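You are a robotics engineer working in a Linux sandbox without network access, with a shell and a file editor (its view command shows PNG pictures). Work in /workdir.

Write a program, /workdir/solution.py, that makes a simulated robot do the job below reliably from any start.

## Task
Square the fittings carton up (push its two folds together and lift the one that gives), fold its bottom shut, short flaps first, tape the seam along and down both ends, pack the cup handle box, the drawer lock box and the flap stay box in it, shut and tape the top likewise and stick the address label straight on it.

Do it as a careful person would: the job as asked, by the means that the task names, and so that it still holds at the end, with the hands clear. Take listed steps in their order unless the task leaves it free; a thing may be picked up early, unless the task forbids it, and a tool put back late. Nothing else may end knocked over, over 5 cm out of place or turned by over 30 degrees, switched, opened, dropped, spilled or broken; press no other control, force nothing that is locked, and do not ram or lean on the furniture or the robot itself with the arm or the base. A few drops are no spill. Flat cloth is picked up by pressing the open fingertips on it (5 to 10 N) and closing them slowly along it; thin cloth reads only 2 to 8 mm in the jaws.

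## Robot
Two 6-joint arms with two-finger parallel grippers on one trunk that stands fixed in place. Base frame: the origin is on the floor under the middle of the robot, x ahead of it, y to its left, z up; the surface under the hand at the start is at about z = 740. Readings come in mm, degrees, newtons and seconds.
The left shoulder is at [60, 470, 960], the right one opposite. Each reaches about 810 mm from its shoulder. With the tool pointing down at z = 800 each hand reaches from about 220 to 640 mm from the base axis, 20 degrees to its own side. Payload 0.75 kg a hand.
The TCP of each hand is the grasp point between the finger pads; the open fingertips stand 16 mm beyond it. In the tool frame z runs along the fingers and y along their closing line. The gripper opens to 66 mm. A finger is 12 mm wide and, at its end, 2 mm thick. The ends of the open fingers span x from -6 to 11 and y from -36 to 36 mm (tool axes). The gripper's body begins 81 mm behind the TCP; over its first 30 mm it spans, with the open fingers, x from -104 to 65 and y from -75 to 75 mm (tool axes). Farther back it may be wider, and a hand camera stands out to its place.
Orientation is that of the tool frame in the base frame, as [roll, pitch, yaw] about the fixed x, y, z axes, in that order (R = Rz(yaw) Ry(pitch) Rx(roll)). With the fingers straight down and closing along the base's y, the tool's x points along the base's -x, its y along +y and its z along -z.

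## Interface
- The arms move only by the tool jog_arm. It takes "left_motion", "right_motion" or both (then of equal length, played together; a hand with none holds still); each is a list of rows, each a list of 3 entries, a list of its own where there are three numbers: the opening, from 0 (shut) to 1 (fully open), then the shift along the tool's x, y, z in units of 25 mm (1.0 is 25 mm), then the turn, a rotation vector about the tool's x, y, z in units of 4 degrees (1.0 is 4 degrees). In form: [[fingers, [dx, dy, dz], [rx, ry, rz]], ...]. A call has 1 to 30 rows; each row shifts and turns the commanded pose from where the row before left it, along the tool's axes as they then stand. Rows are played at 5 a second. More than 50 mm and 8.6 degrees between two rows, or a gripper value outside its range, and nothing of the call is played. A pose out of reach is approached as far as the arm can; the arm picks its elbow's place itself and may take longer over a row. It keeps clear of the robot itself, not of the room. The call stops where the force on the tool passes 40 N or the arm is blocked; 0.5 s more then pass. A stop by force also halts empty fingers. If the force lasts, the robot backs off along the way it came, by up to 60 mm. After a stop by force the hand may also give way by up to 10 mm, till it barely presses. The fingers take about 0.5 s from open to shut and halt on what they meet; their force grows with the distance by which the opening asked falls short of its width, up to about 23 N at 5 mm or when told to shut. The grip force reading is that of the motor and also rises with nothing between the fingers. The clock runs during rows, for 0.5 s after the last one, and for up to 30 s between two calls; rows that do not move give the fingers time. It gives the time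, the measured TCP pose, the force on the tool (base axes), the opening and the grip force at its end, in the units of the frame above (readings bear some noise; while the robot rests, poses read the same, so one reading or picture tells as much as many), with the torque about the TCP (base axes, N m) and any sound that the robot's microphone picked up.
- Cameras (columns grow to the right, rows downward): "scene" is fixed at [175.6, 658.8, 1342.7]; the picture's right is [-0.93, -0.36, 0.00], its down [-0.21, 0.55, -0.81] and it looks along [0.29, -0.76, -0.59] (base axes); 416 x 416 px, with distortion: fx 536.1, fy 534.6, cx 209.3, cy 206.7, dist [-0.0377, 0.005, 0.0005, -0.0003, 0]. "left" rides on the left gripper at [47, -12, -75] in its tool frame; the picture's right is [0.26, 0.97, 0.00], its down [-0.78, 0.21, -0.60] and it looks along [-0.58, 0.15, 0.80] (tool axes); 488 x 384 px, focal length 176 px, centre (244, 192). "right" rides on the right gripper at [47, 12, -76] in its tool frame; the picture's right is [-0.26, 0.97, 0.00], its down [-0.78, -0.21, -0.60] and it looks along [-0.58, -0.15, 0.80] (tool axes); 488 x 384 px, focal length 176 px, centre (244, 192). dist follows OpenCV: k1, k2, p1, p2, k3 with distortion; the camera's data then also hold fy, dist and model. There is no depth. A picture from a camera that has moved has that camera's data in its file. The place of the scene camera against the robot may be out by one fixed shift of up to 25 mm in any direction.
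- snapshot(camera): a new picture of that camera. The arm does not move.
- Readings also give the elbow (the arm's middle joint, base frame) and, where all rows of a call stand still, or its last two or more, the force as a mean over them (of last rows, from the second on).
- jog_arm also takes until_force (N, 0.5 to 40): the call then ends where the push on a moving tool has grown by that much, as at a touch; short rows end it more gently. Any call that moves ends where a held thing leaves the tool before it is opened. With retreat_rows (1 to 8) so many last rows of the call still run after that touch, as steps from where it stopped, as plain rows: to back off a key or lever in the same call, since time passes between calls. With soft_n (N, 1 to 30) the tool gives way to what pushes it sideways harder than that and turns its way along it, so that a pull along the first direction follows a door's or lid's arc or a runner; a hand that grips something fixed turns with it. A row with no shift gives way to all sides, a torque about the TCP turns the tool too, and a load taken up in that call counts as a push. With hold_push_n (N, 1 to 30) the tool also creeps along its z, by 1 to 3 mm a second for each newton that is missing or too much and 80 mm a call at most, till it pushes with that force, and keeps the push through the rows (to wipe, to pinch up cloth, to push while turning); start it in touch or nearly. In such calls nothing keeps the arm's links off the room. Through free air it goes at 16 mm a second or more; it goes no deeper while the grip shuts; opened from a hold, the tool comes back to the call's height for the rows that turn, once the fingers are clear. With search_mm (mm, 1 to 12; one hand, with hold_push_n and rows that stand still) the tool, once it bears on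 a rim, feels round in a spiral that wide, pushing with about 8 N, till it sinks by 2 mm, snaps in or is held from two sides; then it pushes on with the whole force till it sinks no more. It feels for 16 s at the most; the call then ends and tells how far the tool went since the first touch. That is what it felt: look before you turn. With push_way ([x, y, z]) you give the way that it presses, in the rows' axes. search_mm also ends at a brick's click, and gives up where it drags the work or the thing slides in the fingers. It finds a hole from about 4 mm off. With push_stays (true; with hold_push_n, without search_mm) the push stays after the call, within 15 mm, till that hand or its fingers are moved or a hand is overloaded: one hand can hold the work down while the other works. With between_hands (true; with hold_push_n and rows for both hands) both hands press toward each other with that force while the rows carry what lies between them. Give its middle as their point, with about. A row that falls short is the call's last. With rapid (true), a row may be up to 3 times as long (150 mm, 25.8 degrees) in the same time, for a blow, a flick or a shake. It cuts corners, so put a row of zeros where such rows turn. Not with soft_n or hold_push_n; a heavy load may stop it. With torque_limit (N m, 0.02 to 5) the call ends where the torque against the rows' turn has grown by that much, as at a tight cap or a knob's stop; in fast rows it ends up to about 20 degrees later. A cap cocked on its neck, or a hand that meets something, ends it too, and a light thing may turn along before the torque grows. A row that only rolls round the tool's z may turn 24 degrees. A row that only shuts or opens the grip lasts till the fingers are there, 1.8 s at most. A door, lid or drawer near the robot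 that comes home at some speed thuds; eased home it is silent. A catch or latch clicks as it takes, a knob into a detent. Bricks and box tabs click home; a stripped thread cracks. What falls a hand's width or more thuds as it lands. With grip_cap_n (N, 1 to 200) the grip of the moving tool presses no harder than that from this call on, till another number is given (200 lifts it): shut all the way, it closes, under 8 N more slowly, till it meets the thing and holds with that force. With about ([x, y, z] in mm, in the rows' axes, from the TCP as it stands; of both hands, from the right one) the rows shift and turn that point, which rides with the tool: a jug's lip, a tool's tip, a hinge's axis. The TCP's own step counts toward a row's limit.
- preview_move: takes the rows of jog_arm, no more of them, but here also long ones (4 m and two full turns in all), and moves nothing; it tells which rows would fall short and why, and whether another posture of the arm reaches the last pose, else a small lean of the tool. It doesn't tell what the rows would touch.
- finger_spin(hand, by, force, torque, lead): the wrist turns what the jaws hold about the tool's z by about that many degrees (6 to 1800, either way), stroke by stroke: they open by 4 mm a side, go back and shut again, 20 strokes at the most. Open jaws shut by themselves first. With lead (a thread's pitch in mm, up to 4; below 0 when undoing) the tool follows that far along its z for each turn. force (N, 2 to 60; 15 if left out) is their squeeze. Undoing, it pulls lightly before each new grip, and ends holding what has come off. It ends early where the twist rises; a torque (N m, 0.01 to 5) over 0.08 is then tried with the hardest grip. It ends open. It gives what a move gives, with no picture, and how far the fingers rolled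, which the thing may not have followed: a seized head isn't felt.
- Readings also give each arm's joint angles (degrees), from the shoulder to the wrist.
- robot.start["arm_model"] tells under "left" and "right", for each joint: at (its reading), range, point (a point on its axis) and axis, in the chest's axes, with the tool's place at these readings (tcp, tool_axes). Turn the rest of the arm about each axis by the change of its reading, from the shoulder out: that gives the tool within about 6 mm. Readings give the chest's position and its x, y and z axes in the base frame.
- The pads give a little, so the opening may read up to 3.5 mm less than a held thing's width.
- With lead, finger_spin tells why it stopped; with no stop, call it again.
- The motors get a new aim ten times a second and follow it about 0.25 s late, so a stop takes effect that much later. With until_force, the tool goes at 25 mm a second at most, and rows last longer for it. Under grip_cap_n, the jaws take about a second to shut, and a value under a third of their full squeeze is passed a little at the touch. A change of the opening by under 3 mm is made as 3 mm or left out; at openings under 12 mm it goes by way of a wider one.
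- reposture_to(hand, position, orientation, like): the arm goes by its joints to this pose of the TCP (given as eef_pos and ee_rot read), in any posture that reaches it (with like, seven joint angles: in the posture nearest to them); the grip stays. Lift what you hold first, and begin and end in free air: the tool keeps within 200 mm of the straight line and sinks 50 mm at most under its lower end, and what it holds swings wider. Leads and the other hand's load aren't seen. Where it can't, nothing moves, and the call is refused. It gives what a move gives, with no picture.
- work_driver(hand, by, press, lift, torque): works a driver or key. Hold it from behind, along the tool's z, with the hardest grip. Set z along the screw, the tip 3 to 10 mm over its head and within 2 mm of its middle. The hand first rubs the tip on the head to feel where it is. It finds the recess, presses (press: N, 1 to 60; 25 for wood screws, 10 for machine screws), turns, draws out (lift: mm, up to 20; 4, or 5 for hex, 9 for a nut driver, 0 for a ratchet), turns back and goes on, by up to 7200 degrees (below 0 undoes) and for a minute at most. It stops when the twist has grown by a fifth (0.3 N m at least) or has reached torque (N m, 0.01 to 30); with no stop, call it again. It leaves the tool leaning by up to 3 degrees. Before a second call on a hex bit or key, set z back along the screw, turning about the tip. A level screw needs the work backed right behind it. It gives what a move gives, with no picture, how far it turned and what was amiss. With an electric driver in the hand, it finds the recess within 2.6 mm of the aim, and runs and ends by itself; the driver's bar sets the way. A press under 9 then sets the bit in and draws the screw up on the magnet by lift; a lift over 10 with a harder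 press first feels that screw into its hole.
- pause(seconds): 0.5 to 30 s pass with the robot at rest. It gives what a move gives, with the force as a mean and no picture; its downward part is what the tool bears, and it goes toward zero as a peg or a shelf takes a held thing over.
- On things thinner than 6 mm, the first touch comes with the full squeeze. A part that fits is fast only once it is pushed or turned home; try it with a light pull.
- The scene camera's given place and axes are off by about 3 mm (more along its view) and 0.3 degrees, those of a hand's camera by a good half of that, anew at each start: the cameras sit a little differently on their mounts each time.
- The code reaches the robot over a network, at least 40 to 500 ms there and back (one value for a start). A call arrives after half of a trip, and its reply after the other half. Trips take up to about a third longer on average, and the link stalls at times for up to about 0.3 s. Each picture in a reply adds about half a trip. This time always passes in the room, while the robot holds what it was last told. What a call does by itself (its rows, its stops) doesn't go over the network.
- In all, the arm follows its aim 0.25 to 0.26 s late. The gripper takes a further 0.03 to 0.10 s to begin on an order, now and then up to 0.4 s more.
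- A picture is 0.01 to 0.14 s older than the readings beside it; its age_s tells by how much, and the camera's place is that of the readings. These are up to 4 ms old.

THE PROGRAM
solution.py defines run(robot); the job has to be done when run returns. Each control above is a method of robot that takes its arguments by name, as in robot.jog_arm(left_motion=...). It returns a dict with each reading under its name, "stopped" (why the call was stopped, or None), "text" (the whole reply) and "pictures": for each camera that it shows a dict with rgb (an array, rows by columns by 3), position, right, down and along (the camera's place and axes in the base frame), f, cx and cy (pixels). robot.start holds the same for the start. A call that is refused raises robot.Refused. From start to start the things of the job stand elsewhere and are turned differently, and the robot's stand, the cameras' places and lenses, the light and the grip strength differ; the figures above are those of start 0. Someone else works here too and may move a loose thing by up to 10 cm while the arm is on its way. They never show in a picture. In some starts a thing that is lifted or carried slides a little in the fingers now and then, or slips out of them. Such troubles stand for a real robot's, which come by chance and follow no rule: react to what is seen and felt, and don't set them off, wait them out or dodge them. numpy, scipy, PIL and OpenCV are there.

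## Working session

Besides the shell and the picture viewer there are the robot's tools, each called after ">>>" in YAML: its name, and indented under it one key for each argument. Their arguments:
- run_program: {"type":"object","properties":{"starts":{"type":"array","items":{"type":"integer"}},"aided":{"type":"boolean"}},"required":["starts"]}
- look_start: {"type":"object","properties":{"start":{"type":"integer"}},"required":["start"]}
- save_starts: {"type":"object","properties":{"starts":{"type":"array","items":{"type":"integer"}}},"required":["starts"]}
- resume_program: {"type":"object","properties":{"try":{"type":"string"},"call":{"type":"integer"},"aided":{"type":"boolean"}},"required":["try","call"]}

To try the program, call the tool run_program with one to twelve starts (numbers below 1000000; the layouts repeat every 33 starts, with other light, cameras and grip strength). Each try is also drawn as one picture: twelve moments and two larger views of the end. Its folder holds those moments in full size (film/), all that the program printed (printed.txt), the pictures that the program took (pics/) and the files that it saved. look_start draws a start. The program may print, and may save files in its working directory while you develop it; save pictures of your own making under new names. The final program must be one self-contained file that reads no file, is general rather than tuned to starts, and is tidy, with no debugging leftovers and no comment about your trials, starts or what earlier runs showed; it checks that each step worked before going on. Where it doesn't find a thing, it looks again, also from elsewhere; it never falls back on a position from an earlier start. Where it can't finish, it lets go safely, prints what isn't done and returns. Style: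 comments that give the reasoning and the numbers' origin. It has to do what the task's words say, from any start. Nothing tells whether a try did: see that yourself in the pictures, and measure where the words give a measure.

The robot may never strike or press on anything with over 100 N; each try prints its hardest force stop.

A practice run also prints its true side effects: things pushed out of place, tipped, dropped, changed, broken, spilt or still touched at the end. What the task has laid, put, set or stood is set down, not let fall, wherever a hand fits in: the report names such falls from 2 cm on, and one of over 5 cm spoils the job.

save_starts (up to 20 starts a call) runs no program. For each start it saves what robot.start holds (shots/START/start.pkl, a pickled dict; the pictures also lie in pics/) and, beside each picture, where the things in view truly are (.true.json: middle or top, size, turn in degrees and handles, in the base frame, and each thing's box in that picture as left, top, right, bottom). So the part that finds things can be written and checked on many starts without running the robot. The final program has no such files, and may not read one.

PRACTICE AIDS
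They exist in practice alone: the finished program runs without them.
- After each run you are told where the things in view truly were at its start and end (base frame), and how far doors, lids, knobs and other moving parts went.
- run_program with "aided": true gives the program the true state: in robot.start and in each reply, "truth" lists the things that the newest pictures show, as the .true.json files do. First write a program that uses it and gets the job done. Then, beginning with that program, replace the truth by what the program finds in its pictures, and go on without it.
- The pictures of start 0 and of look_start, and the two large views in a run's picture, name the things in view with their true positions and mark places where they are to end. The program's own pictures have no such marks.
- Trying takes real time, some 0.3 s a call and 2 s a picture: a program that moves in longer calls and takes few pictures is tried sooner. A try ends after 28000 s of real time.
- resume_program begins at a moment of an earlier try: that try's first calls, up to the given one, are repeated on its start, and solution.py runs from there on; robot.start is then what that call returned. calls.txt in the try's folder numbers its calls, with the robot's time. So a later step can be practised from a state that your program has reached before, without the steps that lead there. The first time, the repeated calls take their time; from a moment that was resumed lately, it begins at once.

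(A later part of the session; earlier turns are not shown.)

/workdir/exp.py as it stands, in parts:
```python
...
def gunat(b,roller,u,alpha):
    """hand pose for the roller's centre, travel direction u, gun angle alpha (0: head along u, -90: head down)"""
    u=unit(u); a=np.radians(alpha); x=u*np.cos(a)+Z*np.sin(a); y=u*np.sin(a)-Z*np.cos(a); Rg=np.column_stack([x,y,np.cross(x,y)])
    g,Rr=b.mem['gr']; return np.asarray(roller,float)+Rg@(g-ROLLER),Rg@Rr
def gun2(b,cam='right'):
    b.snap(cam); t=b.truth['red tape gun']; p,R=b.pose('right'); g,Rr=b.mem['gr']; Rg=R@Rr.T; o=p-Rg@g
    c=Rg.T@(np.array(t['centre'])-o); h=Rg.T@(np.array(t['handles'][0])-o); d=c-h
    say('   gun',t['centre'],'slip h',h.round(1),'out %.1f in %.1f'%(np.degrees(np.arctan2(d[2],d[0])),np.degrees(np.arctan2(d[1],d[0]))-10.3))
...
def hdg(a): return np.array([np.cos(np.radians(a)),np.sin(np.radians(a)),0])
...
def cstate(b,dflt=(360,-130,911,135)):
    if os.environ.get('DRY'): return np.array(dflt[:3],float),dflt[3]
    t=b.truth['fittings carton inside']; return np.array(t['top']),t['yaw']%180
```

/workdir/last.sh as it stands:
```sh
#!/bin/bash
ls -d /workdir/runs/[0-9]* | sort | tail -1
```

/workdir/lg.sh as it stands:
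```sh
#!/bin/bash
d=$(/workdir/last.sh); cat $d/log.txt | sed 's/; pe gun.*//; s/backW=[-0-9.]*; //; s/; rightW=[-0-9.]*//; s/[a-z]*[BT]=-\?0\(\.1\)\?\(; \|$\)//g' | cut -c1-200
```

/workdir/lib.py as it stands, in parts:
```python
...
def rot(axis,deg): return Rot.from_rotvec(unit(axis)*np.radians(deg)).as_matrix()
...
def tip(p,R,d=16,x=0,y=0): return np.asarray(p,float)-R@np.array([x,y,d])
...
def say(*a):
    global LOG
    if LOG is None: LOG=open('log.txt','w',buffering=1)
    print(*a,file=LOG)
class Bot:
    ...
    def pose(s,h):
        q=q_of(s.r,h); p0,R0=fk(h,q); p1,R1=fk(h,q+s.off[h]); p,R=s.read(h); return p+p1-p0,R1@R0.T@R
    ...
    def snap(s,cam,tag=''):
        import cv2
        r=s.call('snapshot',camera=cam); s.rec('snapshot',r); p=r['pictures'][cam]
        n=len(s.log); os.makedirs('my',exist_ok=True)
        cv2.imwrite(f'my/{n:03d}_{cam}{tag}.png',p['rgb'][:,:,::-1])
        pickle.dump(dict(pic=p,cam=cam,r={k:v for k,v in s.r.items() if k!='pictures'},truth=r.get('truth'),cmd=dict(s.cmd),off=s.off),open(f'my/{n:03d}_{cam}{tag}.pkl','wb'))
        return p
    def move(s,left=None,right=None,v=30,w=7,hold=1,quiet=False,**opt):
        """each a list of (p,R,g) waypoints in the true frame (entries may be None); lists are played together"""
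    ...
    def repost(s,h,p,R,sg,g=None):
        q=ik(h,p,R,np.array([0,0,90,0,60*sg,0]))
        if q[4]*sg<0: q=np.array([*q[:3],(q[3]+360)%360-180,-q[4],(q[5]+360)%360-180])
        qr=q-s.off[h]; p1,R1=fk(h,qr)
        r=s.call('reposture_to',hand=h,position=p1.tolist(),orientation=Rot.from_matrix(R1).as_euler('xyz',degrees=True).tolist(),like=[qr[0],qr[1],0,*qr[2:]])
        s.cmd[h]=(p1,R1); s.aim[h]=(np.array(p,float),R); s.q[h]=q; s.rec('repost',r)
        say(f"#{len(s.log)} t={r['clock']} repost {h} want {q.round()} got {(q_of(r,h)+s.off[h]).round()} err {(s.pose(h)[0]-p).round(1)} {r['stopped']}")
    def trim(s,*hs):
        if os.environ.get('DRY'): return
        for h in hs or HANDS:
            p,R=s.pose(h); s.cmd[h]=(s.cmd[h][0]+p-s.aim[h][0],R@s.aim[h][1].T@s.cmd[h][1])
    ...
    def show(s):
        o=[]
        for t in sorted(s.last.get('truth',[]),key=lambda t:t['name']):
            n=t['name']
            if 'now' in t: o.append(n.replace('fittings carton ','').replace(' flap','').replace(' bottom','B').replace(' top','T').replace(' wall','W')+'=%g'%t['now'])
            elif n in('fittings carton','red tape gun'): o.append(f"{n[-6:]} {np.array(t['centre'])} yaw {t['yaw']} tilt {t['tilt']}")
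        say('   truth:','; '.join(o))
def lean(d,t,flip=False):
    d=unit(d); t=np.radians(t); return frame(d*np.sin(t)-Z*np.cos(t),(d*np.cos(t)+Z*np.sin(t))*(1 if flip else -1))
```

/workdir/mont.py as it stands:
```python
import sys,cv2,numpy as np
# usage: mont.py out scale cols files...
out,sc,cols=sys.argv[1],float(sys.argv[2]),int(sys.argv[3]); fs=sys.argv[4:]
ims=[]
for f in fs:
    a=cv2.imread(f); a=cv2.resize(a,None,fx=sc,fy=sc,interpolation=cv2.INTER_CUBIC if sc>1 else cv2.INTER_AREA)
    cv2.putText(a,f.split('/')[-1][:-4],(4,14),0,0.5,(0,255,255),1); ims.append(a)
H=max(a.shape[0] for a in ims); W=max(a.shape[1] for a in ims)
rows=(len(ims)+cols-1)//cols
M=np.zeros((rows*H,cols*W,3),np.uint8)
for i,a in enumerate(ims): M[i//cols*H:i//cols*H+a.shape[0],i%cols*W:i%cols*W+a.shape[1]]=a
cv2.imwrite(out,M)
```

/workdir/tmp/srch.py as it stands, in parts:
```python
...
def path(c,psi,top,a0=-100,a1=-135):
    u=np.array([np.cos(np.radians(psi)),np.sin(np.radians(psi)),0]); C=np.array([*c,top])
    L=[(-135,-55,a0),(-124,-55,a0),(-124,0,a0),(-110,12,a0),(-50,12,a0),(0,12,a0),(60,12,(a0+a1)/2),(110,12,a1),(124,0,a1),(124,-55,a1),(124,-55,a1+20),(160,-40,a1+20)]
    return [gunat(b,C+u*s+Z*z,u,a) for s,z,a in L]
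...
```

>>> resume_program:
  try: "runs/030_start27"
  call: 87
  aided: true

```text
start 27: the program ran to its end; ended at 245 s after 13 calls; force stops 0; side effects: none; picture: runs/032_start27/film.png
truly, at the start (base frame, mm): fittings carton middle [380.0, -155.0, 742.0], turned -90.0 degrees; cup handle box middle [277.0, 168.0, 761.0], turned 119.0 degrees; fittings carton inside top [335.0, -155.0, 818.0], turned -90.0 degrees; drawer lock box middle [398.0, 225.0, 760.0], turned -78.0 degrees; flap stay box middle [404.0, 70.0, 757.0], turned -167.0 degrees; address label middle [505.0, 140.0, 815.0], turned -90.0 degrees; fittings carton back wall middle [380.0, -305.0, 751.0], turned to 178.0 degrees (shut 90.0, open 0.0); fittings carton back bottom flap middle [291.0, -305.0, 751.0], turned to 0.0 degrees (shut 90.0, open 0.0); fittings carton left wall middle [380.0, -120.0, 748.0], turned to 2.0 degrees (shut 90.0, open 0.0); fittings carton front bottom flap middle [291.0, -155.0, 742.0], turned to 0.0 degrees (shut 90.0, open 0.0); fittings carton left bottom flap middle [295.0, -120.0, 748.0], turned to 0.0 degrees (shut 90.0, open 0.0); fittings carton back top flap middle [469.0, -305.0, 751.0], turned to 0.0 degrees (shut 90.0, open 0.0); fittings carton front top flap middle [469.0, -155.0, 742.0], turned to 0.0 degrees (shut 90.0, open 0.0); fittings carton left top flap middle [465.0, -120.0, 748.0], turned to 0.0 degrees (shut 90.0, open 0.0); label feeder middle [531.0, 140.0, 777.0], turned -90.0 degrees; leaflet middle [739.0, -230.0, 873.0], turned -90.0 degrees
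truly, at the end (base frame, mm): fittings carton middle [293.0, -169.0, 866.0], turned -47.0 degrees; cup handle box middle [252.0, 399.0, 761.0], turned 90.0 degrees; fittings carton inside top [349.0, -116.0, 911.0], turned -47.0 degrees; address label middle [505.0, 140.0, 815.0], turned -90.0 degrees; fittings carton front bottom flap middle [314.0, -149.0, 943.0], turned to 47.2 degrees (shut 90.0, open 0.0); fittings carton back bottom flap middle [387.0, -85.0, 943.0], turned to 47.8 degrees (shut 90.0, open 0.0); fittings carton right bottom flap middle [401.0, -170.0, 915.0], turned to 87.7 degrees (shut 90.0, open 0.0); fittings carton back wall middle [407.0, -66.0, 866.0], turned to 91.2 degrees (shut 90.0, open 0.0); fittings carton left bottom flap middle [299.0, -64.0, 915.0], turned to 87.7 degrees (shut 90.0, open 0.0); fittings carton right wall middle [427.0, -199.0, 866.0], turned to 88.8 degrees (shut 90.0, open 0.0); fittings carton left wall middle [274.0, -35.0, 866.0], turned to 88.8 degrees (shut 90.0, open 0.0); fittings carton front top flap middle [294.0, -168.0, 778.0], turned to 1.6 degrees (shut 90.0, open 0.0); fittings carton back top flap middle [407.0, -66.0, 778.0], turned to 0.7 degrees (shut 90.0, open 0.0); fittings carton right top flap middle [427.0, -199.0, 782.0], turned to -0.0 degrees (shut 90.0, open 0.0); fittings carton left top flap middle [274.0, -35.0, 782.0], turned to -0.0 degrees (shut 90.0, open 0.0); label feeder middle [531.0, 140.0, 777.0], turned -90.0 degrees
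truly, parts that move: fittings carton back wall turns from 90 (shut) to 0 (open) degrees: 178 at the start, 91.2 to 178 on the way, 91.2 at the end; fittings carton back bottom flap turns from 90 (shut) to 0 (open) degrees: 0 at the start, -0.2 to 90.3 on the way, 47.8 at the end; fittings carton left wall turns from 90 (shut) to 0 (open) degrees: 2 at the start, 2 to 88.8 on the way, 88.8 at the end; fittings carton front bottom flap turns from 90 (shut) to 0 (open) degrees: 0 at the start, -0.4 to 90.3 on the way, 47.2 at the end; fittings carton left bottom flap turns from 90 (shut) to 0 (open) degrees: 0 at the start, 0 to 90.3 on the way, 87.7 at the end; fittings carton back top flap turns from 90 (shut) to 0 (open) degrees: 0 at the start, -3.2 to 0.7 on the way, 0.7 at the end; fittings carton front top flap turns from 90 (shut) to 0 (open) degrees: 0 at the start, -0.3 to 5.4 on the way, 1.6 at the end; fittings carton left top flap turns from 90 (shut) to 0 (open) degrees: 0 at the start, 0 to 0 on the way, -0 at the end
```

```bash
cd /workdir; ./lg.sh | sed 's/leftB.*//'
```

```text
[ 351. -114.  911.] 133.0
#88 t=229.6 l [429. -30. 990.] err [1.4 3.  1.5] a0.5 F [1. 0. 2.] o 0.0 | r [ 273. -198.  990.] err [-1.1 -1.2  0.7] a0.7 F [1. 0. 1.] o 0.0
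#89 t=231.3 l [410. -47. 992.] err [-2.2  0.  -3. ] a0.7 F [-1.  3.  1.] o 0.0 | r [ 292. -181.  992.] err [ 0.5  0.4 -0.4] a0.2 F [-2. -2. -0.] o 0.0
   truth: carton [ 295. -166.  867.] yaw -47.0 tilt 90; backT=0.4; frontB=-0.2; frontT=-0.3; 
{'left': np.float64(-0.2284562990622985), 'right': 0}
#90 t=232.5 l [402. -55. 991.] err [-1.9 -1.2 -2.7] a0.4 F [4. 1. 2.] o 0.0 | r [ 300. -173.  991.] err [ 2.   0.9 -0.2] a0.1 F [-4. -5.  0.] o 0.0
   truth: carton [ 295. -167.  866.] yaw -47.0 tilt 90; backB=10.2; backT=0.4; frontB=10.4; frontT=-0.2; 
{'left': np.float64(-0.5383882296385043), 'right': 0}
#91 t=233.7 l [396. -61. 989.] err [ 1.8  1.6 -3.4] a0.8 F [1. 7. 3.] o 0.0 | r [ 306. -167.  989.] err [2.3 0.8 0.1] a0.1 F [-6. -5.  2.] o 0.0
   truth: carton [ 295. -167.  866.] yaw -47.0 tilt 90; backB=14.1; backT=0.4; frontB=17.9; frontT=-0.2; 
{'left': np.float64(-0.1944594528652041), 'right': 0}
#92 t=234.8 l [390. -67. 985.] err [ 8.2  5.7 -6.9] a1.3 F [3. 7. 2.] o 0.0 | r [ 312. -161.  985.] err [ 1.7  0.5 -0.8] a0.2 F [-5. -5.  3.] o 0.0
   truth: carton [ 294. -168.  866.] yaw -47.0 tilt 90; backB=15.7; backT=-0.7; frontB=27.8; frontT=1.1; 
{'left': np.float64(1.1853264080583057), 'right': 0}
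#93 t=236.0 l [383. -73. 978.] err [ 6.8  4.2 -3.9] a0.9 F [6. 3. 5.] o 0.0 | r [ 319. -155.  978.] err [ 1.2  0.  -1.2] a0.5 F [-4. -5.  4.] o 0.0
   truth: carton [ 292. -170.  866.] yaw -47.0 tilt 90; backB=26.1; backT=-0.8; frontB=40.4; frontT=2.8; 
{'left': np.float64(2.2786403897479452), 'right': 0}
#94 t=237.4 l [376. -79. 969.] err [ 3.8  1.2 -3.3] a0.5 F [7. 2. 8.] o 0.0 | r [ 326. -149.  969.] err [ 1.9  0.3 -2.8] a0.6 F [-4. -4.  3.] o 0.0
   truth: carton [ 291. -170.  866.] yaw -47.0 tilt 90; backB=43.9; backT=-1.3; frontB=55.6; frontT=3.4; 
{'left': np.float64(2.7877934052988618), 'right': 0}
#95 t=238.8 l [371. -84. 958.] err [ 1.   0.1 -5. ] a0.4 F [ 6. -1.  7.] o 0.0 | r [ 331. -144.  958.] err [ 1.3 -0.3 -3.7] a0.7 F [-3. -3.  5.] o 0.0
   truth: carton [ 291. -170.  866.] yaw -47.0 tilt 90; backB=66; backT=-1.3; frontB=69.9; frontT=3.5; 
{'left': np.float64(2.8963621168667677), 'right': 0}
#96 t=240.1 l [368. -87. 945.] err [ 0.8  0.3 -6.3] a0.6 F [4. 1. 8.] o 0.0 | r [ 334. -141.  945.] err [ 0.9 -0.8 -3.7] a0.8 F [-1. -4.  5.] o 0.0
   truth: carton [ 291. -170.  866.] yaw -47.0 tilt 90; backB=86.7; backT=-1.3; frontB=84.4; frontT=3.5; 
{'left': np.float64(3.006950263550863), 'right': 0}
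#97 t=241.5 l [367. -88. 932.] err [-11.7  -8.4   2.9] a1.0 F [ 1. -1. 14.] o 0.0 | r [ 335. -140.  932.] err [-0.1  2.   2.4] a0.6 F [ 0. -0. 18.] o 0.0
   truth: carton [ 289. -172.  866.] yaw -47.0 tilt 90; backB=90.3; backT=-3.2; frontB=90.3; frontT=5.4; 
{'left': np.float64(1.0147542682864432), 'right': 0}
#99 t=245.0 l [ 407.  -50. 1009.] err [-2.7 -1.5 -1.4] a0.3 F [-0.  0. -2.] o 0.0 | r [ 295. -178. 1009.] err [ 0.3  1.4 -1.8] a0.6 F [3. 2. 0.] o 0.0
   truth: carton [ 293. -169.  866.] yaw -47.0 tilt 90; backB=47.8; backT=0.7; frontB=47.2; frontT=1.6; 
```

```bash
cd /workdir
cat >> exp.py <<'E'
def grab_gun2(b,beta=45,x0=30,H=np.array([315,-599,769.]),yaw=10):
    hd=hdg(yaw); side=np.cross(Z,hd); Rg=np.column_stack([hd,side,Z])
    G=H+hd*x0-Z*7; R=lean(hd,beta,True)
    b.move(right=(np.array([400,-520,1000.]),lean(hdg(60),20),1.0))
    b.repost('right',G+Z*110+hd*40,lean(hd,20,True),1)
    b.move(right=[(G+Z*35,R)],v=20); b.trim('right'); b.move(right=[(G,R)],v=10,hold=2); b.move(right=(G,R,0.0),hold=5,grip_cap_n=200)
    p,Rt=b.pose('right'); p=p+side*((H-p)@side)
    b.mem['gr']=(Rg.T@(p-H),Rg.T@R)
    P=H+hd*248; P[2]=740
    b.move(right=[(P+rot(side,an)@(G-P)+Z*2,rot(side,an)@R) for an in range(10,61,10)],v=15,w=4)
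    b.move(right=(b.aim['right'][0]+Z*30-hd*50,None))
E
cat > solution.py <<'E'
import sys; sys.path.insert(0,'/workdir')
from exp import *
def run(robot):
    b=Bot(robot,'032',99)
    c,psi=cstate(b,(355,-115,911,135)); u=hdg(psi); n=hdg(psi-90); say(c,psi); C=np.array([c[0],c[1],920.5])
    RL=lean(-u,40)
    b.move(left=(tip(C+u*130+Z*100,RL),RL,1.0))
    grab_gun2(b); gun2(b,'scene')
    b.move(right=[gunat(b,[440,-540,800],hdg(230),-90),gunat(b,[450,-400,850],hdg(180),-90),gunat(b,C-u*170-Z*55,u,-90)],w=6); b.trim(); gun2(b,'scene'); b.snap('right'); b.snap('left')
    say(b.q)
E
python3 dry.py 27 032 99; cat tmp/dry/log.txt | cut -c1-100
```

```text
  !! reach right -4 q5min 42 [ 19.   1.  98.  28.  42. -40.] @ #109 t=245.0 r [ 503. -253. 1070.] err [-1.4 -0.5  7.8] a1.0
dry lines 14
[ 355. -115.  911.] 135
#100 t=245.0 l [ 256.  -16. 1033.] err [-0.9  3.2  6.4] a0.5 F [-0.  0. -2.] o 0.0
#101 t=245.0 r [ 400. -520. 1000.] err [ 1.1 -1.5  0.1] a0.2 F [3. 2. 0.] o 0.0
#102 t=245.0 repost right want [-27.   1. 131.  21.  34. 127.] got [-27.   1. 131.  21.  34. 127.] e
#103 t=245.0 r [ 345. -594.  797.] err [-2.4  2.4 -2.1] a0.7 F [3. 2. 0.] o 0.0
#104 t=245.0 r [ 345. -594.  762.] err [ 1.9 -2.2 -0.3] a0.4 F [3. 2. 0.] o 0.0
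#105 t=245.0 r [ 345. -594.  762.] err [ 1.9 -2.2 -0.3] a0.4 F [3. 2. 0.] o 0.0
#106 t=245.0 r [ 471. -572.  942.] err [ 1.2 -0.3 -0.3] a0.2 F [3. 2. 0.] o 0.0
#107 t=245.0 r [ 421. -580.  972.] err [-3.1 -0.5  5.2] a0.4 F [3. 2. 0.] o 0.0
   gun [404.0, -566.0, 769.0] slip h [ 158.1    1.2 -202.9] out 59.8 in 9.5
  !! reach right -4 q5min 42 [ 19.   1.  98.  28.  42. -40.]
#109 t=245.0 r [ 503. -253. 1070.] err [-1.4 -0.5  7.8] a1.0 F [3. 2. 0.] o 0.0
   gun [404.0, -566.0, 769.0] slip h [335.7 109.3 373.7] out -88.9 in 77.2
{'left': array([ 75.11,  10.65,  90.5 , -26.6 ,  46.08,  43.1 ]), 'right': array([ 18.83,   1.29,  9
```

```bash
cd /workdir; sed -i "s/\[gunat(b,\[440,-540,800\],hdg(230),-90),gunat(b,\[450,-400,850\],hdg(180),-90),/[gunat(b,[440,-540,790],hdg(330),-80),gunat(b,[440,-480,800],hdg(30),-90),gunat(b,[450,-400,830],hdg(90),-90),/" solution.py; python3 dry.py 27 032 99
```

```text
dry lines 13
```

>>> resume_program:
  try: "runs/032_start27"
  call: 99
  aided: true

```text
start 27: the program ran to its end; ended at 274 s after 15 calls; force stops 0; side effects: none; picture: runs/033_start27/film.png
truly, at the start (base frame, mm): fittings carton middle [380.0, -155.0, 742.0], turned -90.0 degrees; cup handle box middle [277.0, 168.0, 761.0], turned 119.0 degrees; fittings carton inside top [335.0, -155.0, 818.0], turned -90.0 degrees; drawer lock box middle [398.0, 225.0, 760.0], turned -78.0 degrees; flap stay box middle [404.0, 70.0, 757.0], turned -167.0 degrees; address label middle [505.0, 140.0, 815.0], turned -90.0 degrees; fittings carton back wall middle [380.0, -305.0, 751.0], turned to 178.0 degrees (shut 90.0, open 0.0); fittings carton back bottom flap middle [291.0, -305.0, 751.0], turned to 0.0 degrees (shut 90.0, open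 0.0); fittings carton left wall middle [380.0, -120.0, 748.0], turned to 2.0 degrees (shut 90.0, open 0.0); fittings carton front bottom flap middle [291.0, -155.0, 742.0], turned to 0.0 degrees (shut 90.0, open 0.0); fittings carton left bottom flap middle [295.0, -120.0, 748.0], turned to 0.0 degrees (shut 90.0, open 0.0); fittings carton back top flap middle [469.0, -305.0, 751.0], turned to 0.0 degrees (shut 90.0, open 0.0); fittings carton front top flap middle [469.0, -155.0, 742.0], turned to 0.0 degrees (shut 90.0, open 0.0); fittings carton left top flap middle [465.0, -120.0, 748.0], turned to 0.0 degrees (shut 90.0, open 0.0); label feeder middle [531.0, 140.0, 777.0], turned -90.0 degrees; leaflet middle [739.0, -230.0, 873.0], turned -90.0 degrees
truly, at the end (base frame, mm): fittings carton middle [293.0, -169.0, 866.0], turned -47.0 degrees; fittings carton inside top [349.0, -116.0, 911.0], turned -47.0 degrees; drawer lock box middle [448.0, 346.0, 760.0], turned 1.0 degrees; flap stay box middle [339.0, 347.0, 757.0], turned -180.0 degrees; address label middle [505.0, 140.0, 815.0], turned -90.0 degrees; fittings carton left bottom flap middle [299.0, -64.0, 915.0], turned to 87.7 degrees (shut 90.0, open 0.0); fittings carton left wall middle [274.0, -35.0, 866.0], turned to 88.8 degrees (shut 90.0, open 0.0); fittings carton front bottom flap middle [314.0, -149.0, 943.0], turned to 47.2 degrees (shut 90.0, open 0.0); fittings carton back bottom flap middle [387.0, -85.0, 943.0], turned to 47.8 degrees (shut 90.0, open 0.0); fittings carton right bottom flap middle [401.0, -170.0, 915.0], turned to 87.7 degrees (shut 90.0, open 0.0); fittings carton right wall middle [427.0, -199.0, 866.0], turned to 88.8 degrees (shut 90.0, open 0.0); fittings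 carton back wall middle [407.0, -66.0, 866.0], turned to 91.2 degrees (shut 90.0, open 0.0); fittings carton left top flap middle [274.0, -35.0, 782.0], turned to -0.0 degrees (shut 90.0, open 0.0); fittings carton right top flap middle [427.0, -199.0, 782.0], turned to -0.0 degrees (shut 90.0, open 0.0); fittings carton front top flap middle [294.0, -168.0, 778.0], turned to 1.6 degrees (shut 90.0, open 0.0); leaflet middle [739.0, -230.0, 873.0], turned -90.0 degrees
truly, parts that move: fittings carton back wall turns from 90 (shut) to 0 (open) degrees: 178 at the start, 91.2 to 178 on the way, 91.2 at the end; fittings carton back bottom flap turns from 90 (shut) to 0 (open) degrees: 0 at the start, -0.2 to 90.3 on the way, 47.8 at the end; fittings carton left wall turns from 90 (shut) to 0 (open) degrees: 2 at the start, 2 to 88.8 on the way, 88.8 at the end; fittings carton front bottom flap turns from 90 (shut) to 0 (open) degrees: 0 at the start, -0.4 to 90.3 on the way, 47.2 at the end; fittings carton left bottom flap turns from 90 (shut) to 0 (open) degrees: 0 at the start, 0 to 90.3 on the way, 87.7 at the end; fittings carton back top flap turns from 90 (shut) to 0 (open) degrees: 0 at the start, -3.2 to 0.7 on the way, 0.7 at the end; fittings carton front top flap turns from 90 (shut) to 0 (open) degrees: 0 at the start, -0.3 to 5.4 on the way, 1.6 at the end; fittings carton left top flap turns from 90 (shut) to 0 (open) degrees: 0 at the start, 0 to 0 on the way, -0 at the end
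```

```bash
cd /workdir; ./lg.sh | sed 's/leftB.*//';  d=$(./last.sh); python3 mont.py tmp/m.png 0.9 4 $d/my/*.png
```

```text
[ 349. -116.  911.] 133.0
#100 t=247.2 l [ 253.  -13. 1033.] err [-3.2  0.4 -0.6] a0.5 F [ 1. -3.  0.] o 65.9
#101 t=250.3 r [ 400. -520. 1000.] err [-1.   2.6 -2.6] a1.0 F [-3.  2. -1.] o 65.9
#102 t=253.8 repost right want [-27.   1. 131.  21.  34. 127.] got [-27.   1. 131.  21.  34. 127.] err [-0.9  0.2 -1.3] None
   {'right hand out of reach, approached as far as the arm can': "row 5 (row 5: the arm would meet the robot's body; short by 7.0 mm and 2.0 degrees)"}
#103 t=255.4 r [ 345. -594.  797.] err [1.7 3.2 4.6] a3.0 F [1. 1. 1.] o 65.9
   {'right hand out of reach, approached as far as the arm can': "row 1 (row 1: the arm would meet the robot's body; short by 11.0 mm and 3.0 degrees)"}
#104 t=256.1 r [ 345. -594.  762.] err [ 1.3  1.  37.3] a2.1 F [ 1. -0.  1.] o 65.9
#105 t=258.3 r [ 345. -594.  762.] err [ 1.1  0.8 37. ] a2.1 F [ 0. -1.  2.] o 21.4
  STOP stopped in row 8 (right hand): the held thing left the tool; the commanded pose is now the measured one
#107 t=263.5 r [ 471. -572.  942.] err [ 0.8 -0.6 -0.3] a0.4 F [-3.  0.  0.] o 0.0
#108 t=264.6 r [ 421. -580.  972.] err [-1.9 -1.1 -1.1] a0.6 F [ 5. -1.  0.] o 0.0
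   gun [391.0, -569.0, 769.0] slip h [ 147.9   13.5 -173.6] out 60.6 in -5.5
#111 t=274.2 r [ 465. -285. 1070.] err [-0.4 -1.6 -4.2] a0.6 F [-3. -1. -1.] o 0.0
   gun [391.0, -569.0, 769.0] slip h [331.6 109.  354.6] out -90.4 in 80.4
{'left': array([ 75.4,   9.4,  92.1, -25.9,  45.3,  40.8]), 'right': array([ 16.45,  -7.62, 107.96,  28.5 ,  41.49, -41.59])}
```

View /workdir/tmp/m.png

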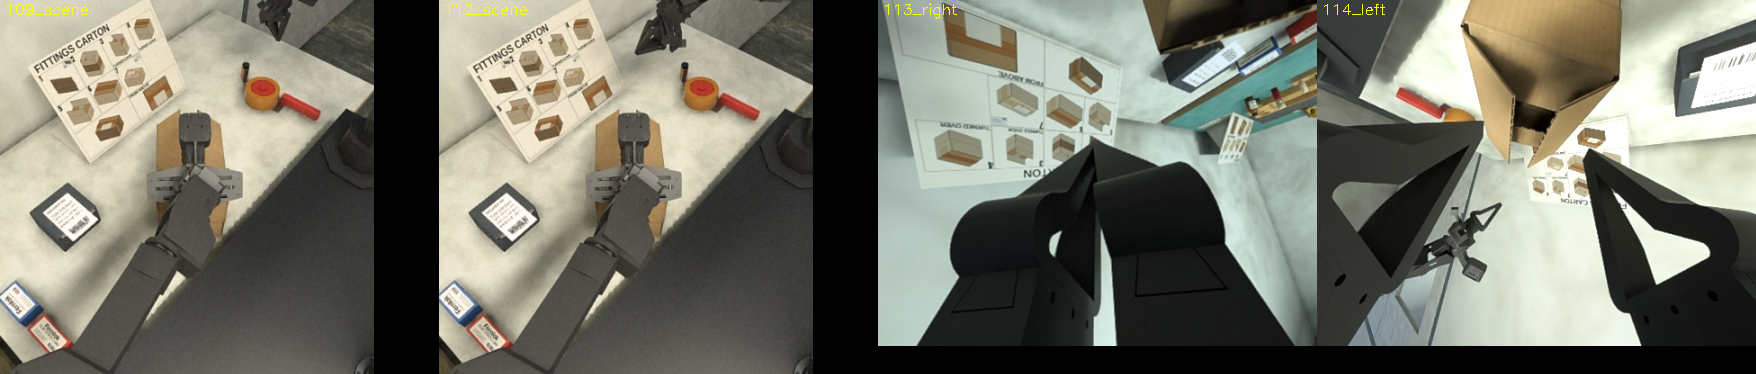

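```bash
cd /workdir
cat >> exp.py <<'E'
def drag_gun(b,H,yaw,H2,yaw2):
    P=lambda H,yaw,dz=0,g=None:(np.array([*H,764.+dz])+hdg(yaw)*35,lean(hdg(yaw),0),g)
    b.move(right=[P(H,yaw,130,1.0),P(H,yaw,50)]); b.trim('right'); b.move(right=P(H,yaw),v=15); b.move(right=P(H,yaw,0,0.0),hold=4,grip_cap_n=200)
    b.move(right=P(H2,yaw2,1),v=12); b.move(right=P(H2,yaw2,0,1.0),hold=3); b.move(right=P(H2,yaw2,120))
E
sed -i "s/    b.move(right=(np.array(\[400,-520,1000.\]),lean(hdg(60),20),1.0))/    b.move(right=(G+Z*150,None,1.0))/" exp.py
cat > solution.py <<'E'
import sys; sys.path.insert(0,'/workdir')
from exp import *
def run(robot):
    b=Bot(robot,'033',100)
    c,psi=cstate(b,(355,-115,911,135)); u=hdg(psi); n=hdg(psi-90); say(c,psi); C=np.array([c[0],c[1],920.5])
    b.move(right=(np.array([350,-500,1000.]),lean(X,0),1.0))
    drag_gun(b,(315,-599),10,(400,-620),10); b.snap('right'); say(b.truth['red tape gun'])
    grab_gun2(b,H=np.array([400,-620,769.])); gun2(b,'right')
    b.move(right=[gunat(b,[480,-540,790],hdg(330),-80),gunat(b,[440,-480,800],hdg(30),-90),gunat(b,[450,-400,830],hdg(90),-90),gunat(b,C-u*170-Z*55,u,-90)],w=6); b.trim(); gun2(b,'scene'); b.snap('right'); b.snap('left')
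    say(b.q)
E
python3 dry.py 27 033 100
```

```text
dry lines 20
```

>>> resume_program:
  try: "runs/033_start27"
  call: 100
  aided: true

```text
start 27: the program ran to its end; ended at 287 s after 21 calls; force stops 0; side effects: carton gun is still touched; picture: runs/034_start27/film.png
truly, at the start (base frame, mm): fittings carton middle [380.0, -155.0, 742.0], turned -90.0 degrees; cup handle box middle [277.0, 168.0, 761.0], turned 119.0 degrees; fittings carton inside top [335.0, -155.0, 818.0], turned -90.0 degrees; drawer lock box middle [398.0, 225.0, 760.0], turned -78.0 degrees; flap stay box middle [404.0, 70.0, 757.0], turned -167.0 degrees; address label middle [505.0, 140.0, 815.0], turned -90.0 degrees; fittings carton back wall middle [380.0, -305.0, 751.0], turned to 178.0 degrees (shut 90.0, open 0.0); fittings carton back bottom flap middle [291.0, -305.0, 751.0], turned to 0.0 degrees (shut 90.0, open 0.0); fittings carton left wall middle [380.0, -120.0, 748.0], turned to 2.0 degrees (shut 90.0, open 0.0); fittings carton front bottom flap middle [291.0, -155.0, 742.0], turned to 0.0 degrees (shut 90.0, open 0.0); fittings carton left bottom flap middle [295.0, -120.0, 748.0], turned to 0.0 degrees (shut 90.0, open 0.0); fittings carton back top flap middle [469.0, -305.0, 751.0], turned to 0.0 degrees (shut 90.0, open 0.0); fittings carton front top flap middle [469.0, -155.0, 742.0], turned to 0.0 degrees (shut 90.0, open 0.0); fittings carton left top flap middle [465.0, -120.0, 748.0], turned to 0.0 degrees (shut 90.0, open 0.0); label feeder middle [531.0, 140.0, 777.0], turned -90.0 degrees; leaflet middle [739.0, -230.0, 873.0], turned -90.0 degrees
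truly, at the end (base frame, mm): fittings carton middle [293.0, -169.0, 866.0], turned -47.0 degrees; fittings carton inside top [349.0, -116.0, 911.0], turned -47.0 degrees; drawer lock box middle [448.0, 346.0, 760.0], turned 1.0 degrees; flap stay box middle [339.0, 347.0, 757.0], turned -180.0 degrees; address label middle [505.0, 140.0, 815.0], turned -90.0 degrees; red tape gun middle [494.0, -280.0, 997.0], turned -164.0 degrees; fittings carton left bottom flap middle [299.0, -64.0, 915.0], turned to 87.7 degrees (shut 90.0, open 0.0); fittings carton left wall middle [274.0, -35.0, 866.0], turned to 88.8 degrees (shut 90.0, open 0.0); fittings carton front bottom flap middle [314.0, -149.0, 943.0], turned to 47.2 degrees (shut 90.0, open 0.0); fittings carton back bottom flap middle [387.0, -85.0, 943.0], turned to 47.8 degrees (shut 90.0, open 0.0); fittings carton right bottom flap middle [401.0, -170.0, 915.0], turned to 87.7 degrees (shut 90.0, open 0.0); fittings carton right wall middle [427.0, -199.0, 866.0], turned to 88.8 degrees (shut 90.0, open 0.0); fittings carton back wall middle [407.0, -66.0, 866.0], turned to 91.2 degrees (shut 90.0, open 0.0); fittings carton left top flap middle [274.0, -35.0, 782.0], turned to -0.0 degrees (shut 90.0, open 0.0); fittings carton right top flap middle [427.0, -199.0, 782.0], turned to -0.0 degrees (shut 90.0, open 0.0); fittings carton front top flap middle [294.0, -168.0, 778.0], turned to 1.6 degrees (shut 90.0, open 0.0)
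truly, parts that move: fittings carton back wall turns from 90 (shut) to 0 (open) degrees: 178 at the start, 91.2 to 178 on the way, 91.2 at the end; fittings carton back bottom flap turns from 90 (shut) to 0 (open) degrees: 0 at the start, 0 to 47.8 on the way, 47.8 at the end; fittings carton left wall turns from 90 (shut) to 0 (open) degrees: 2 at the start, 2 to 88.8 on the way, 88.8 at the end; fittings carton front bottom flap turns from 90 (shut) to 0 (open) degrees: 0 at the start, 0 to 47.2 on the way, 47.2 at the end; fittings carton left bottom flap turns from 90 (shut) to 0 (open) degrees: 0 at the start, 0 to 87.7 on the way, 87.7 at the end; fittings carton back top flap turns from 90 (shut) to 0 (open) degrees: 0 at the start, 0 to 0 on the way, 0 at the end; fittings carton front top flap turns from 90 (shut) to 0 (open) degrees: 0 at the start, 0 to 1.6 on the way, 1.6 at the end; fittings carton left top flap turns from 90 (shut) to 0 (open) degrees: 0 at the start, 0 to 0 on the way, -0 at the end
```

```bash
cd /workdir; ./lg.sh | sed 's/leftB.*//';  d=$(./last.sh); python3 mont.py tmp/m.png 0.75 5 $d/my/*.png
```

```text
[ 349. -116.  911.] 133.0
#101 t=250.9 r [ 350. -500. 1000.] err [ 0.2  2.6 -1.4] a0.7 F [-2.  1. -2.] o 65.9
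#102 t=253.3 r [ 349. -593.  814.] err [ 0.1  4.7 -0.2] a0.7 F [1. 0. 1.] o 65.9
#103 t=254.9 r [ 349. -593.  764.] err [-0.2  0.1 -0.1] a0.2 F [ 1. -0.  0.] o 65.9
#104 t=256.9 r [ 349. -593.  764.] err [-1.4  0.4 -1.2] a0.2 F [0. 0. 2.] o 21.8
#105 t=259.2 r [ 434. -614.  765.] err [-1.6 -0.8 -1.7] a0.4 F [-4.  1.  0.] o 21.8
#106 t=260.6 r [ 434. -614.  764.] err [-0.6 -0.6 -1.1] a0.3 F [-2.  1.  1.] o 65.9
#107 t=262.2 r [ 434. -614.  884.] err [-0.6 -0.9 -1.5] a0.2 F [-0.  1. -2.] o 65.9
{'name': 'red tape gun', 'centre': [489.0, -587.0, 769.0], 'size': [307.0, 125.0, 58.0], 'yaw': 10.0, 'tilt': 0, 'foot_top_z': [740.0, 798.0], 'handles': [[400.0, -620.0, 769.0]]}
#109 t=263.3 r [ 430. -615.  912.] err [-0.4 -0.7 -2.7] a0.3 F [ 1.  0. -1.] o 65.9
#110 t=266.1 repost right want [-24.  14. 112.  18.  38. 134.] got [-24.  14. 112.  18.  38. 133.] err [-0.7  1.4 -2.1] None
#111 t=267.9 r [ 430. -615.  797.] err [-2.4  1.9 -4.1] a0.9 F [-0.  0.  1.] o 65.9
#112 t=269.7 r [ 430. -615.  762.] err [-0.5 -0.6  0.1] a0.3 F [-1.  1.  2.] o 65.9
#113 t=271.7 r [ 430. -615.  762.] err [-0.1 -0.9 -0. ] a0.3 F [-2.  1.  3.] o 21.8
#114 t=276.1 r [ 556. -593.  942.] err [-1.6 -0.2 -7.3] a0.9 F [-6.  1. -5.] o 21.8
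#115 t=277.2 r [ 506. -601.  972.] err [-1.7 -1.5 -9.8] a1.5 F [ 7. -1. -3.] o 21.8
   gun [543.0, -579.0, 911.0] slip h [0.7 0.4 4.6] out 0.3 in -0.1
#118 t=286.7 r [ 492. -259. 1072.] err [ -3.6   0.1 -12.4] a1.8 F [-3. -0. -6.] o 21.8
   gun [494.0, -280.0, 997.0] slip h [-1.7  3.2  0.5] out 0.5 in -0.9
{'left': array([ 74.81,   9.7 ,  91.82, -25.2 ,  44.76,  40.48]), 'right': array([ 19.17,  -1.48, 100.78,  25.71,  41.19, -37.26])}
```

View /workdir/tmp/m.png

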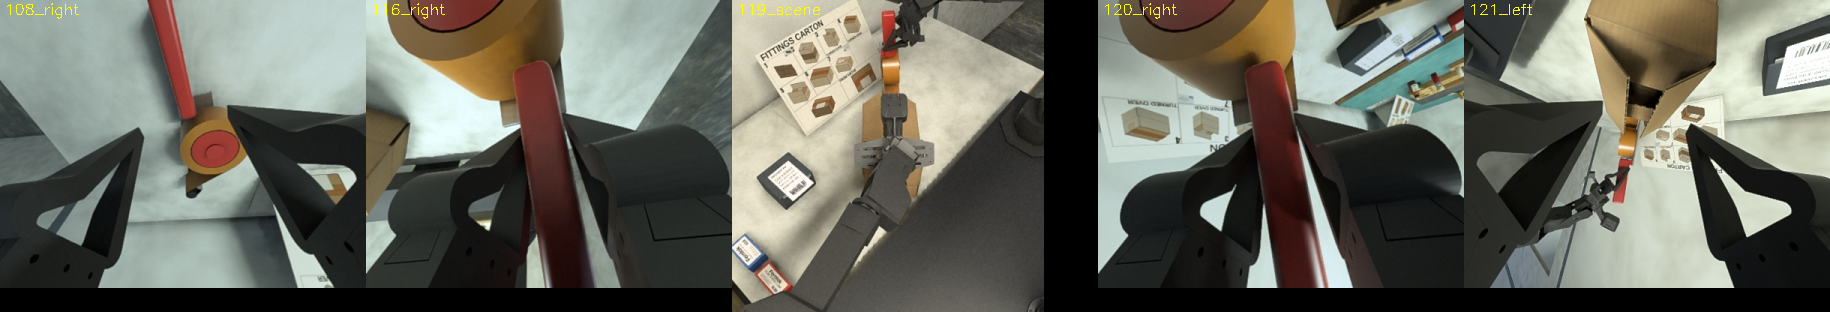

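```bash
cd /workdir
cat > solution.py <<'E'
import sys; sys.path.insert(0,'/workdir')
from exp import *
def run(robot):
    b=Bot(robot,'034',121)
    c,psi=cstate(b,(355,-115,911,135)); u=hdg(psi); n=hdg(psi-90); say(c,psi); C=np.array([c[0],c[1],920.5])
    RL=lean(-u,40)
    def L(z,f=0,s=80): return tip(C+u*s+Z*z,RL),RL,1.0,-Z*f
    b.move(left=L(65)); b.trim('left'); b.move(left=[L(40,5),L(20,12),L(3,14)],v=8); b.show()
    def G(s,z,al,f=0,d=0):
        p,R=gunat(b,C+u*s+Z*z,u,al); dd=u*np.cos(np.radians(d))+Z*np.sin(np.radians(d))
        return p,R,0.0,np.r_[dd*f,C+u*s+Z*z-p]
    b.move(right=G(-135,-55,-90),v=12); b.trim('right'); b.move(right=[G(-124,-55,-90),G(-124,-55,-90,6)],v=4,hold=3); b.show(); gun2(b,'scene')
    b.move(right=[G(-124,0,-90,6)]+[G(-112-12*np.cos(np.radians(a)),12*np.sin(np.radians(a)),-90,6,-a) for a in (30,60,90)],v=6); b.show(); gun2(b,'scene')
    b.move(right=[G(-20,12,-90,8,-90)],v=8); b.show(); gun2(b,'scene'); b.snap('left'); b.snap('right')
    b.move(left=[L(3,0),L(60),L(90,0,130)],v=10); b.snap('left'); b.snap('scene'); b.show()
E
python3 dry.py 27 034 121
```

```text
dry lines 16
```

>>> resume_program:
  try: "runs/034_start27"
  call: 121
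  aided: true

```text
start 27: the program ran to its end; ended at 306 s after 14 calls; force stops 0; side effects: carton gun is still touched; picture: runs/035_start27/film.png
truly, at the start (base frame, mm): fittings carton middle [380.0, -155.0, 742.0], turned -90.0 degrees; cup handle box middle [277.0, 168.0, 761.0], turned 119.0 degrees; fittings carton inside top [335.0, -155.0, 818.0], turned -90.0 degrees; drawer lock box middle [398.0, 225.0, 760.0], turned -78.0 degrees; flap stay box middle [404.0, 70.0, 757.0], turned -167.0 degrees; address label middle [505.0, 140.0, 815.0], turned -90.0 degrees; fittings carton back wall middle [380.0, -305.0, 751.0], turned to 178.0 degrees (shut 90.0, open 0.0); fittings carton back bottom flap middle [291.0, -305.0, 751.0], turned to 0.0 degrees (shut 90.0, open 0.0); fittings carton left wall middle [380.0, -120.0, 748.0], turned to 2.0 degrees (shut 90.0, open 0.0); fittings carton front bottom flap middle [291.0, -155.0, 742.0], turned to 0.0 degrees (shut 90.0, open 0.0); fittings carton left bottom flap middle [295.0, -120.0, 748.0], turned to 0.0 degrees (shut 90.0, open 0.0); fittings carton back top flap middle [469.0, -305.0, 751.0], turned to 0.0 degrees (shut 90.0, open 0.0); fittings carton front top flap middle [469.0, -155.0, 742.0], turned to 0.0 degrees (shut 90.0, open 0.0); fittings carton left top flap middle [465.0, -120.0, 748.0], turned to 0.0 degrees (shut 90.0, open 0.0); label feeder middle [531.0, 140.0, 777.0], turned -90.0 degrees; leaflet middle [739.0, -230.0, 873.0], turned -90.0 degrees
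truly, at the end (base frame, mm): fittings carton middle [291.0, -171.0, 866.0], turned -47.0 degrees; cup handle box middle [252.0, 399.0, 761.0], turned 90.0 degrees; fittings carton inside top [347.0, -118.0, 911.0], turned -47.0 degrees; drawer lock box middle [448.0, 346.0, 760.0], turned 1.0 degrees; flap stay box middle [339.0, 347.0, 757.0], turned -180.0 degrees; address label middle [505.0, 140.0, 815.0], turned -90.0 degrees; red tape gun middle [398.0, -174.0, 1072.0], turned -44.0 degrees; fittings carton left bottom flap middle [298.0, -67.0, 913.0], turned to 90.0 degrees (shut 90.0, open 0.0); fittings carton left wall middle [273.0, -38.0, 866.0], turned to 88.5 degrees (shut 90.0, open 0.0); fittings carton front bottom flap middle [319.0, -145.0, 917.0], turned to 90.3 degrees (shut 90.0, open 0.0); fittings carton back bottom flap middle [378.0, -95.0, 917.0], turned to 90.3 degrees (shut 90.0, open 0.0); fittings carton back wall middle [406.0, -69.0, 866.0], turned to 91.5 degrees (shut 90.0, open 0.0); fittings carton left top flap middle [273.0, -38.0, 781.0], turned to -0.0 degrees (shut 90.0, open 0.0); label feeder middle [531.0, 140.0, 777.0], turned -90.0 degrees
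truly, parts that move: fittings carton back wall turns from 90 (shut) to 0 (open) degrees: 178 at the start, 91.2 to 178 on the way, 91.5 at the end; fittings carton back bottom flap turns from 90 (shut) to 0 (open) degrees: 0 at the start, 0 to 90.3 on the way, 90.3 at the end; fittings carton left wall turns from 90 (shut) to 0 (open) degrees: 2 at the start, 2 to 88.8 on the way, 88.5 at the end; fittings carton front bottom flap turns from 90 (shut) to 0 (open) degrees: 0 at the start, 0 to 90.3 on the way, 90.3 at the end; fittings carton left bottom flap turns from 90 (shut) to 0 (open) degrees: 0 at the start, 0 to 90 on the way, 90 at the end; fittings carton back top flap turns from 90 (shut) to 0 (open) degrees: 0 at the start, 0 to 0 on the way, 0 at the end; fittings carton front top flap turns from 90 (shut) to 0 (open) degrees: 0 at the start, 0 to 0 on the way, 0 at the end; fittings carton left top flap turns from 90 (shut) to 0 (open) degrees: 0 at the start, 0 to 0 on the way, -0 at the end
```

```bash
cd /workdir; ./lg.sh | sed 's/leftB.*//';  d=$(./last.sh); python3 mont.py tmp/m.png 0.9 4 $d/my/*.png $d/film/11*
```

```text
[ 349. -116.  911.] 133.0
#122 t=288.3 l [287. -50. 998.] err [ 0.7 -2.  -3.4] a0.1 F [-2.  4. -1.] o 65.9
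#123 t=291.1 l [287. -50. 936.] err [-1.1 -1.5 -0.1] a0.6 F [-4.  7. 25.] o 65.1
   truth: carton [ 291. -171.  866.] yaw -47.0 tilt 90; backB=90.3; frontB=90.3; 
#124 t=292.5 r [ 468. -234. 1072.] err [ 0.7 -0.5 -2.7] a0.2 F [ 4.  2. -4.] o 21.8
#125 t=294.4 r [ 461. -226. 1072.] err [ 0.5 -0.3 -0.4] a0.6 F [ 6. -1. -3.] o 21.8
   truth: carton [ 291. -171.  866.] yaw -47.0 tilt 90; backB=90.3; frontB=90.3; 
   gun [469.0, -247.0, 1010.0] slip h [-1.8  2.3  1.1] out 0.3 in 0.5
   {'heard': 'rip'}
#127 t=298.5 r [ 453. -217. 1139.] err [ 0.5 -1.9 -5.8] a1.3 F [ 1. -1. -4.] o 21.8
   truth: carton [ 291. -171.  866.] yaw -47.0 tilt 90; backB=90.3; frontB=90.3; 
   gun [460.0, -240.0, 1071.0] slip h [-1.1  3.2  2.3] out -0.7 in 0.0
   {'heard': 'rip, rip'}
#129 t=301.8 r [ 390. -150. 1139.] err [ 0.7 -1.8 -5.6] a1.5 F [2. 2. 3.] o 21.8
   truth: carton [ 291. -171.  866.] yaw -47.0 tilt 90; backB=90.3; frontB=90.3; 
   gun [398.0, -174.0, 1072.0] slip h [-2.9  3.8  2.8] out -0.6 in -0.3
#133 t=305.5 l [ 253.  -13. 1023.] err [ 0.  -1.5 -0.9] a0.2 F [ 1. -5. -0.] o 65.9
   truth: carton [ 291. -171.  866.] yaw -47.0 tilt 90; backB=90.3; frontB=90.3; 
```

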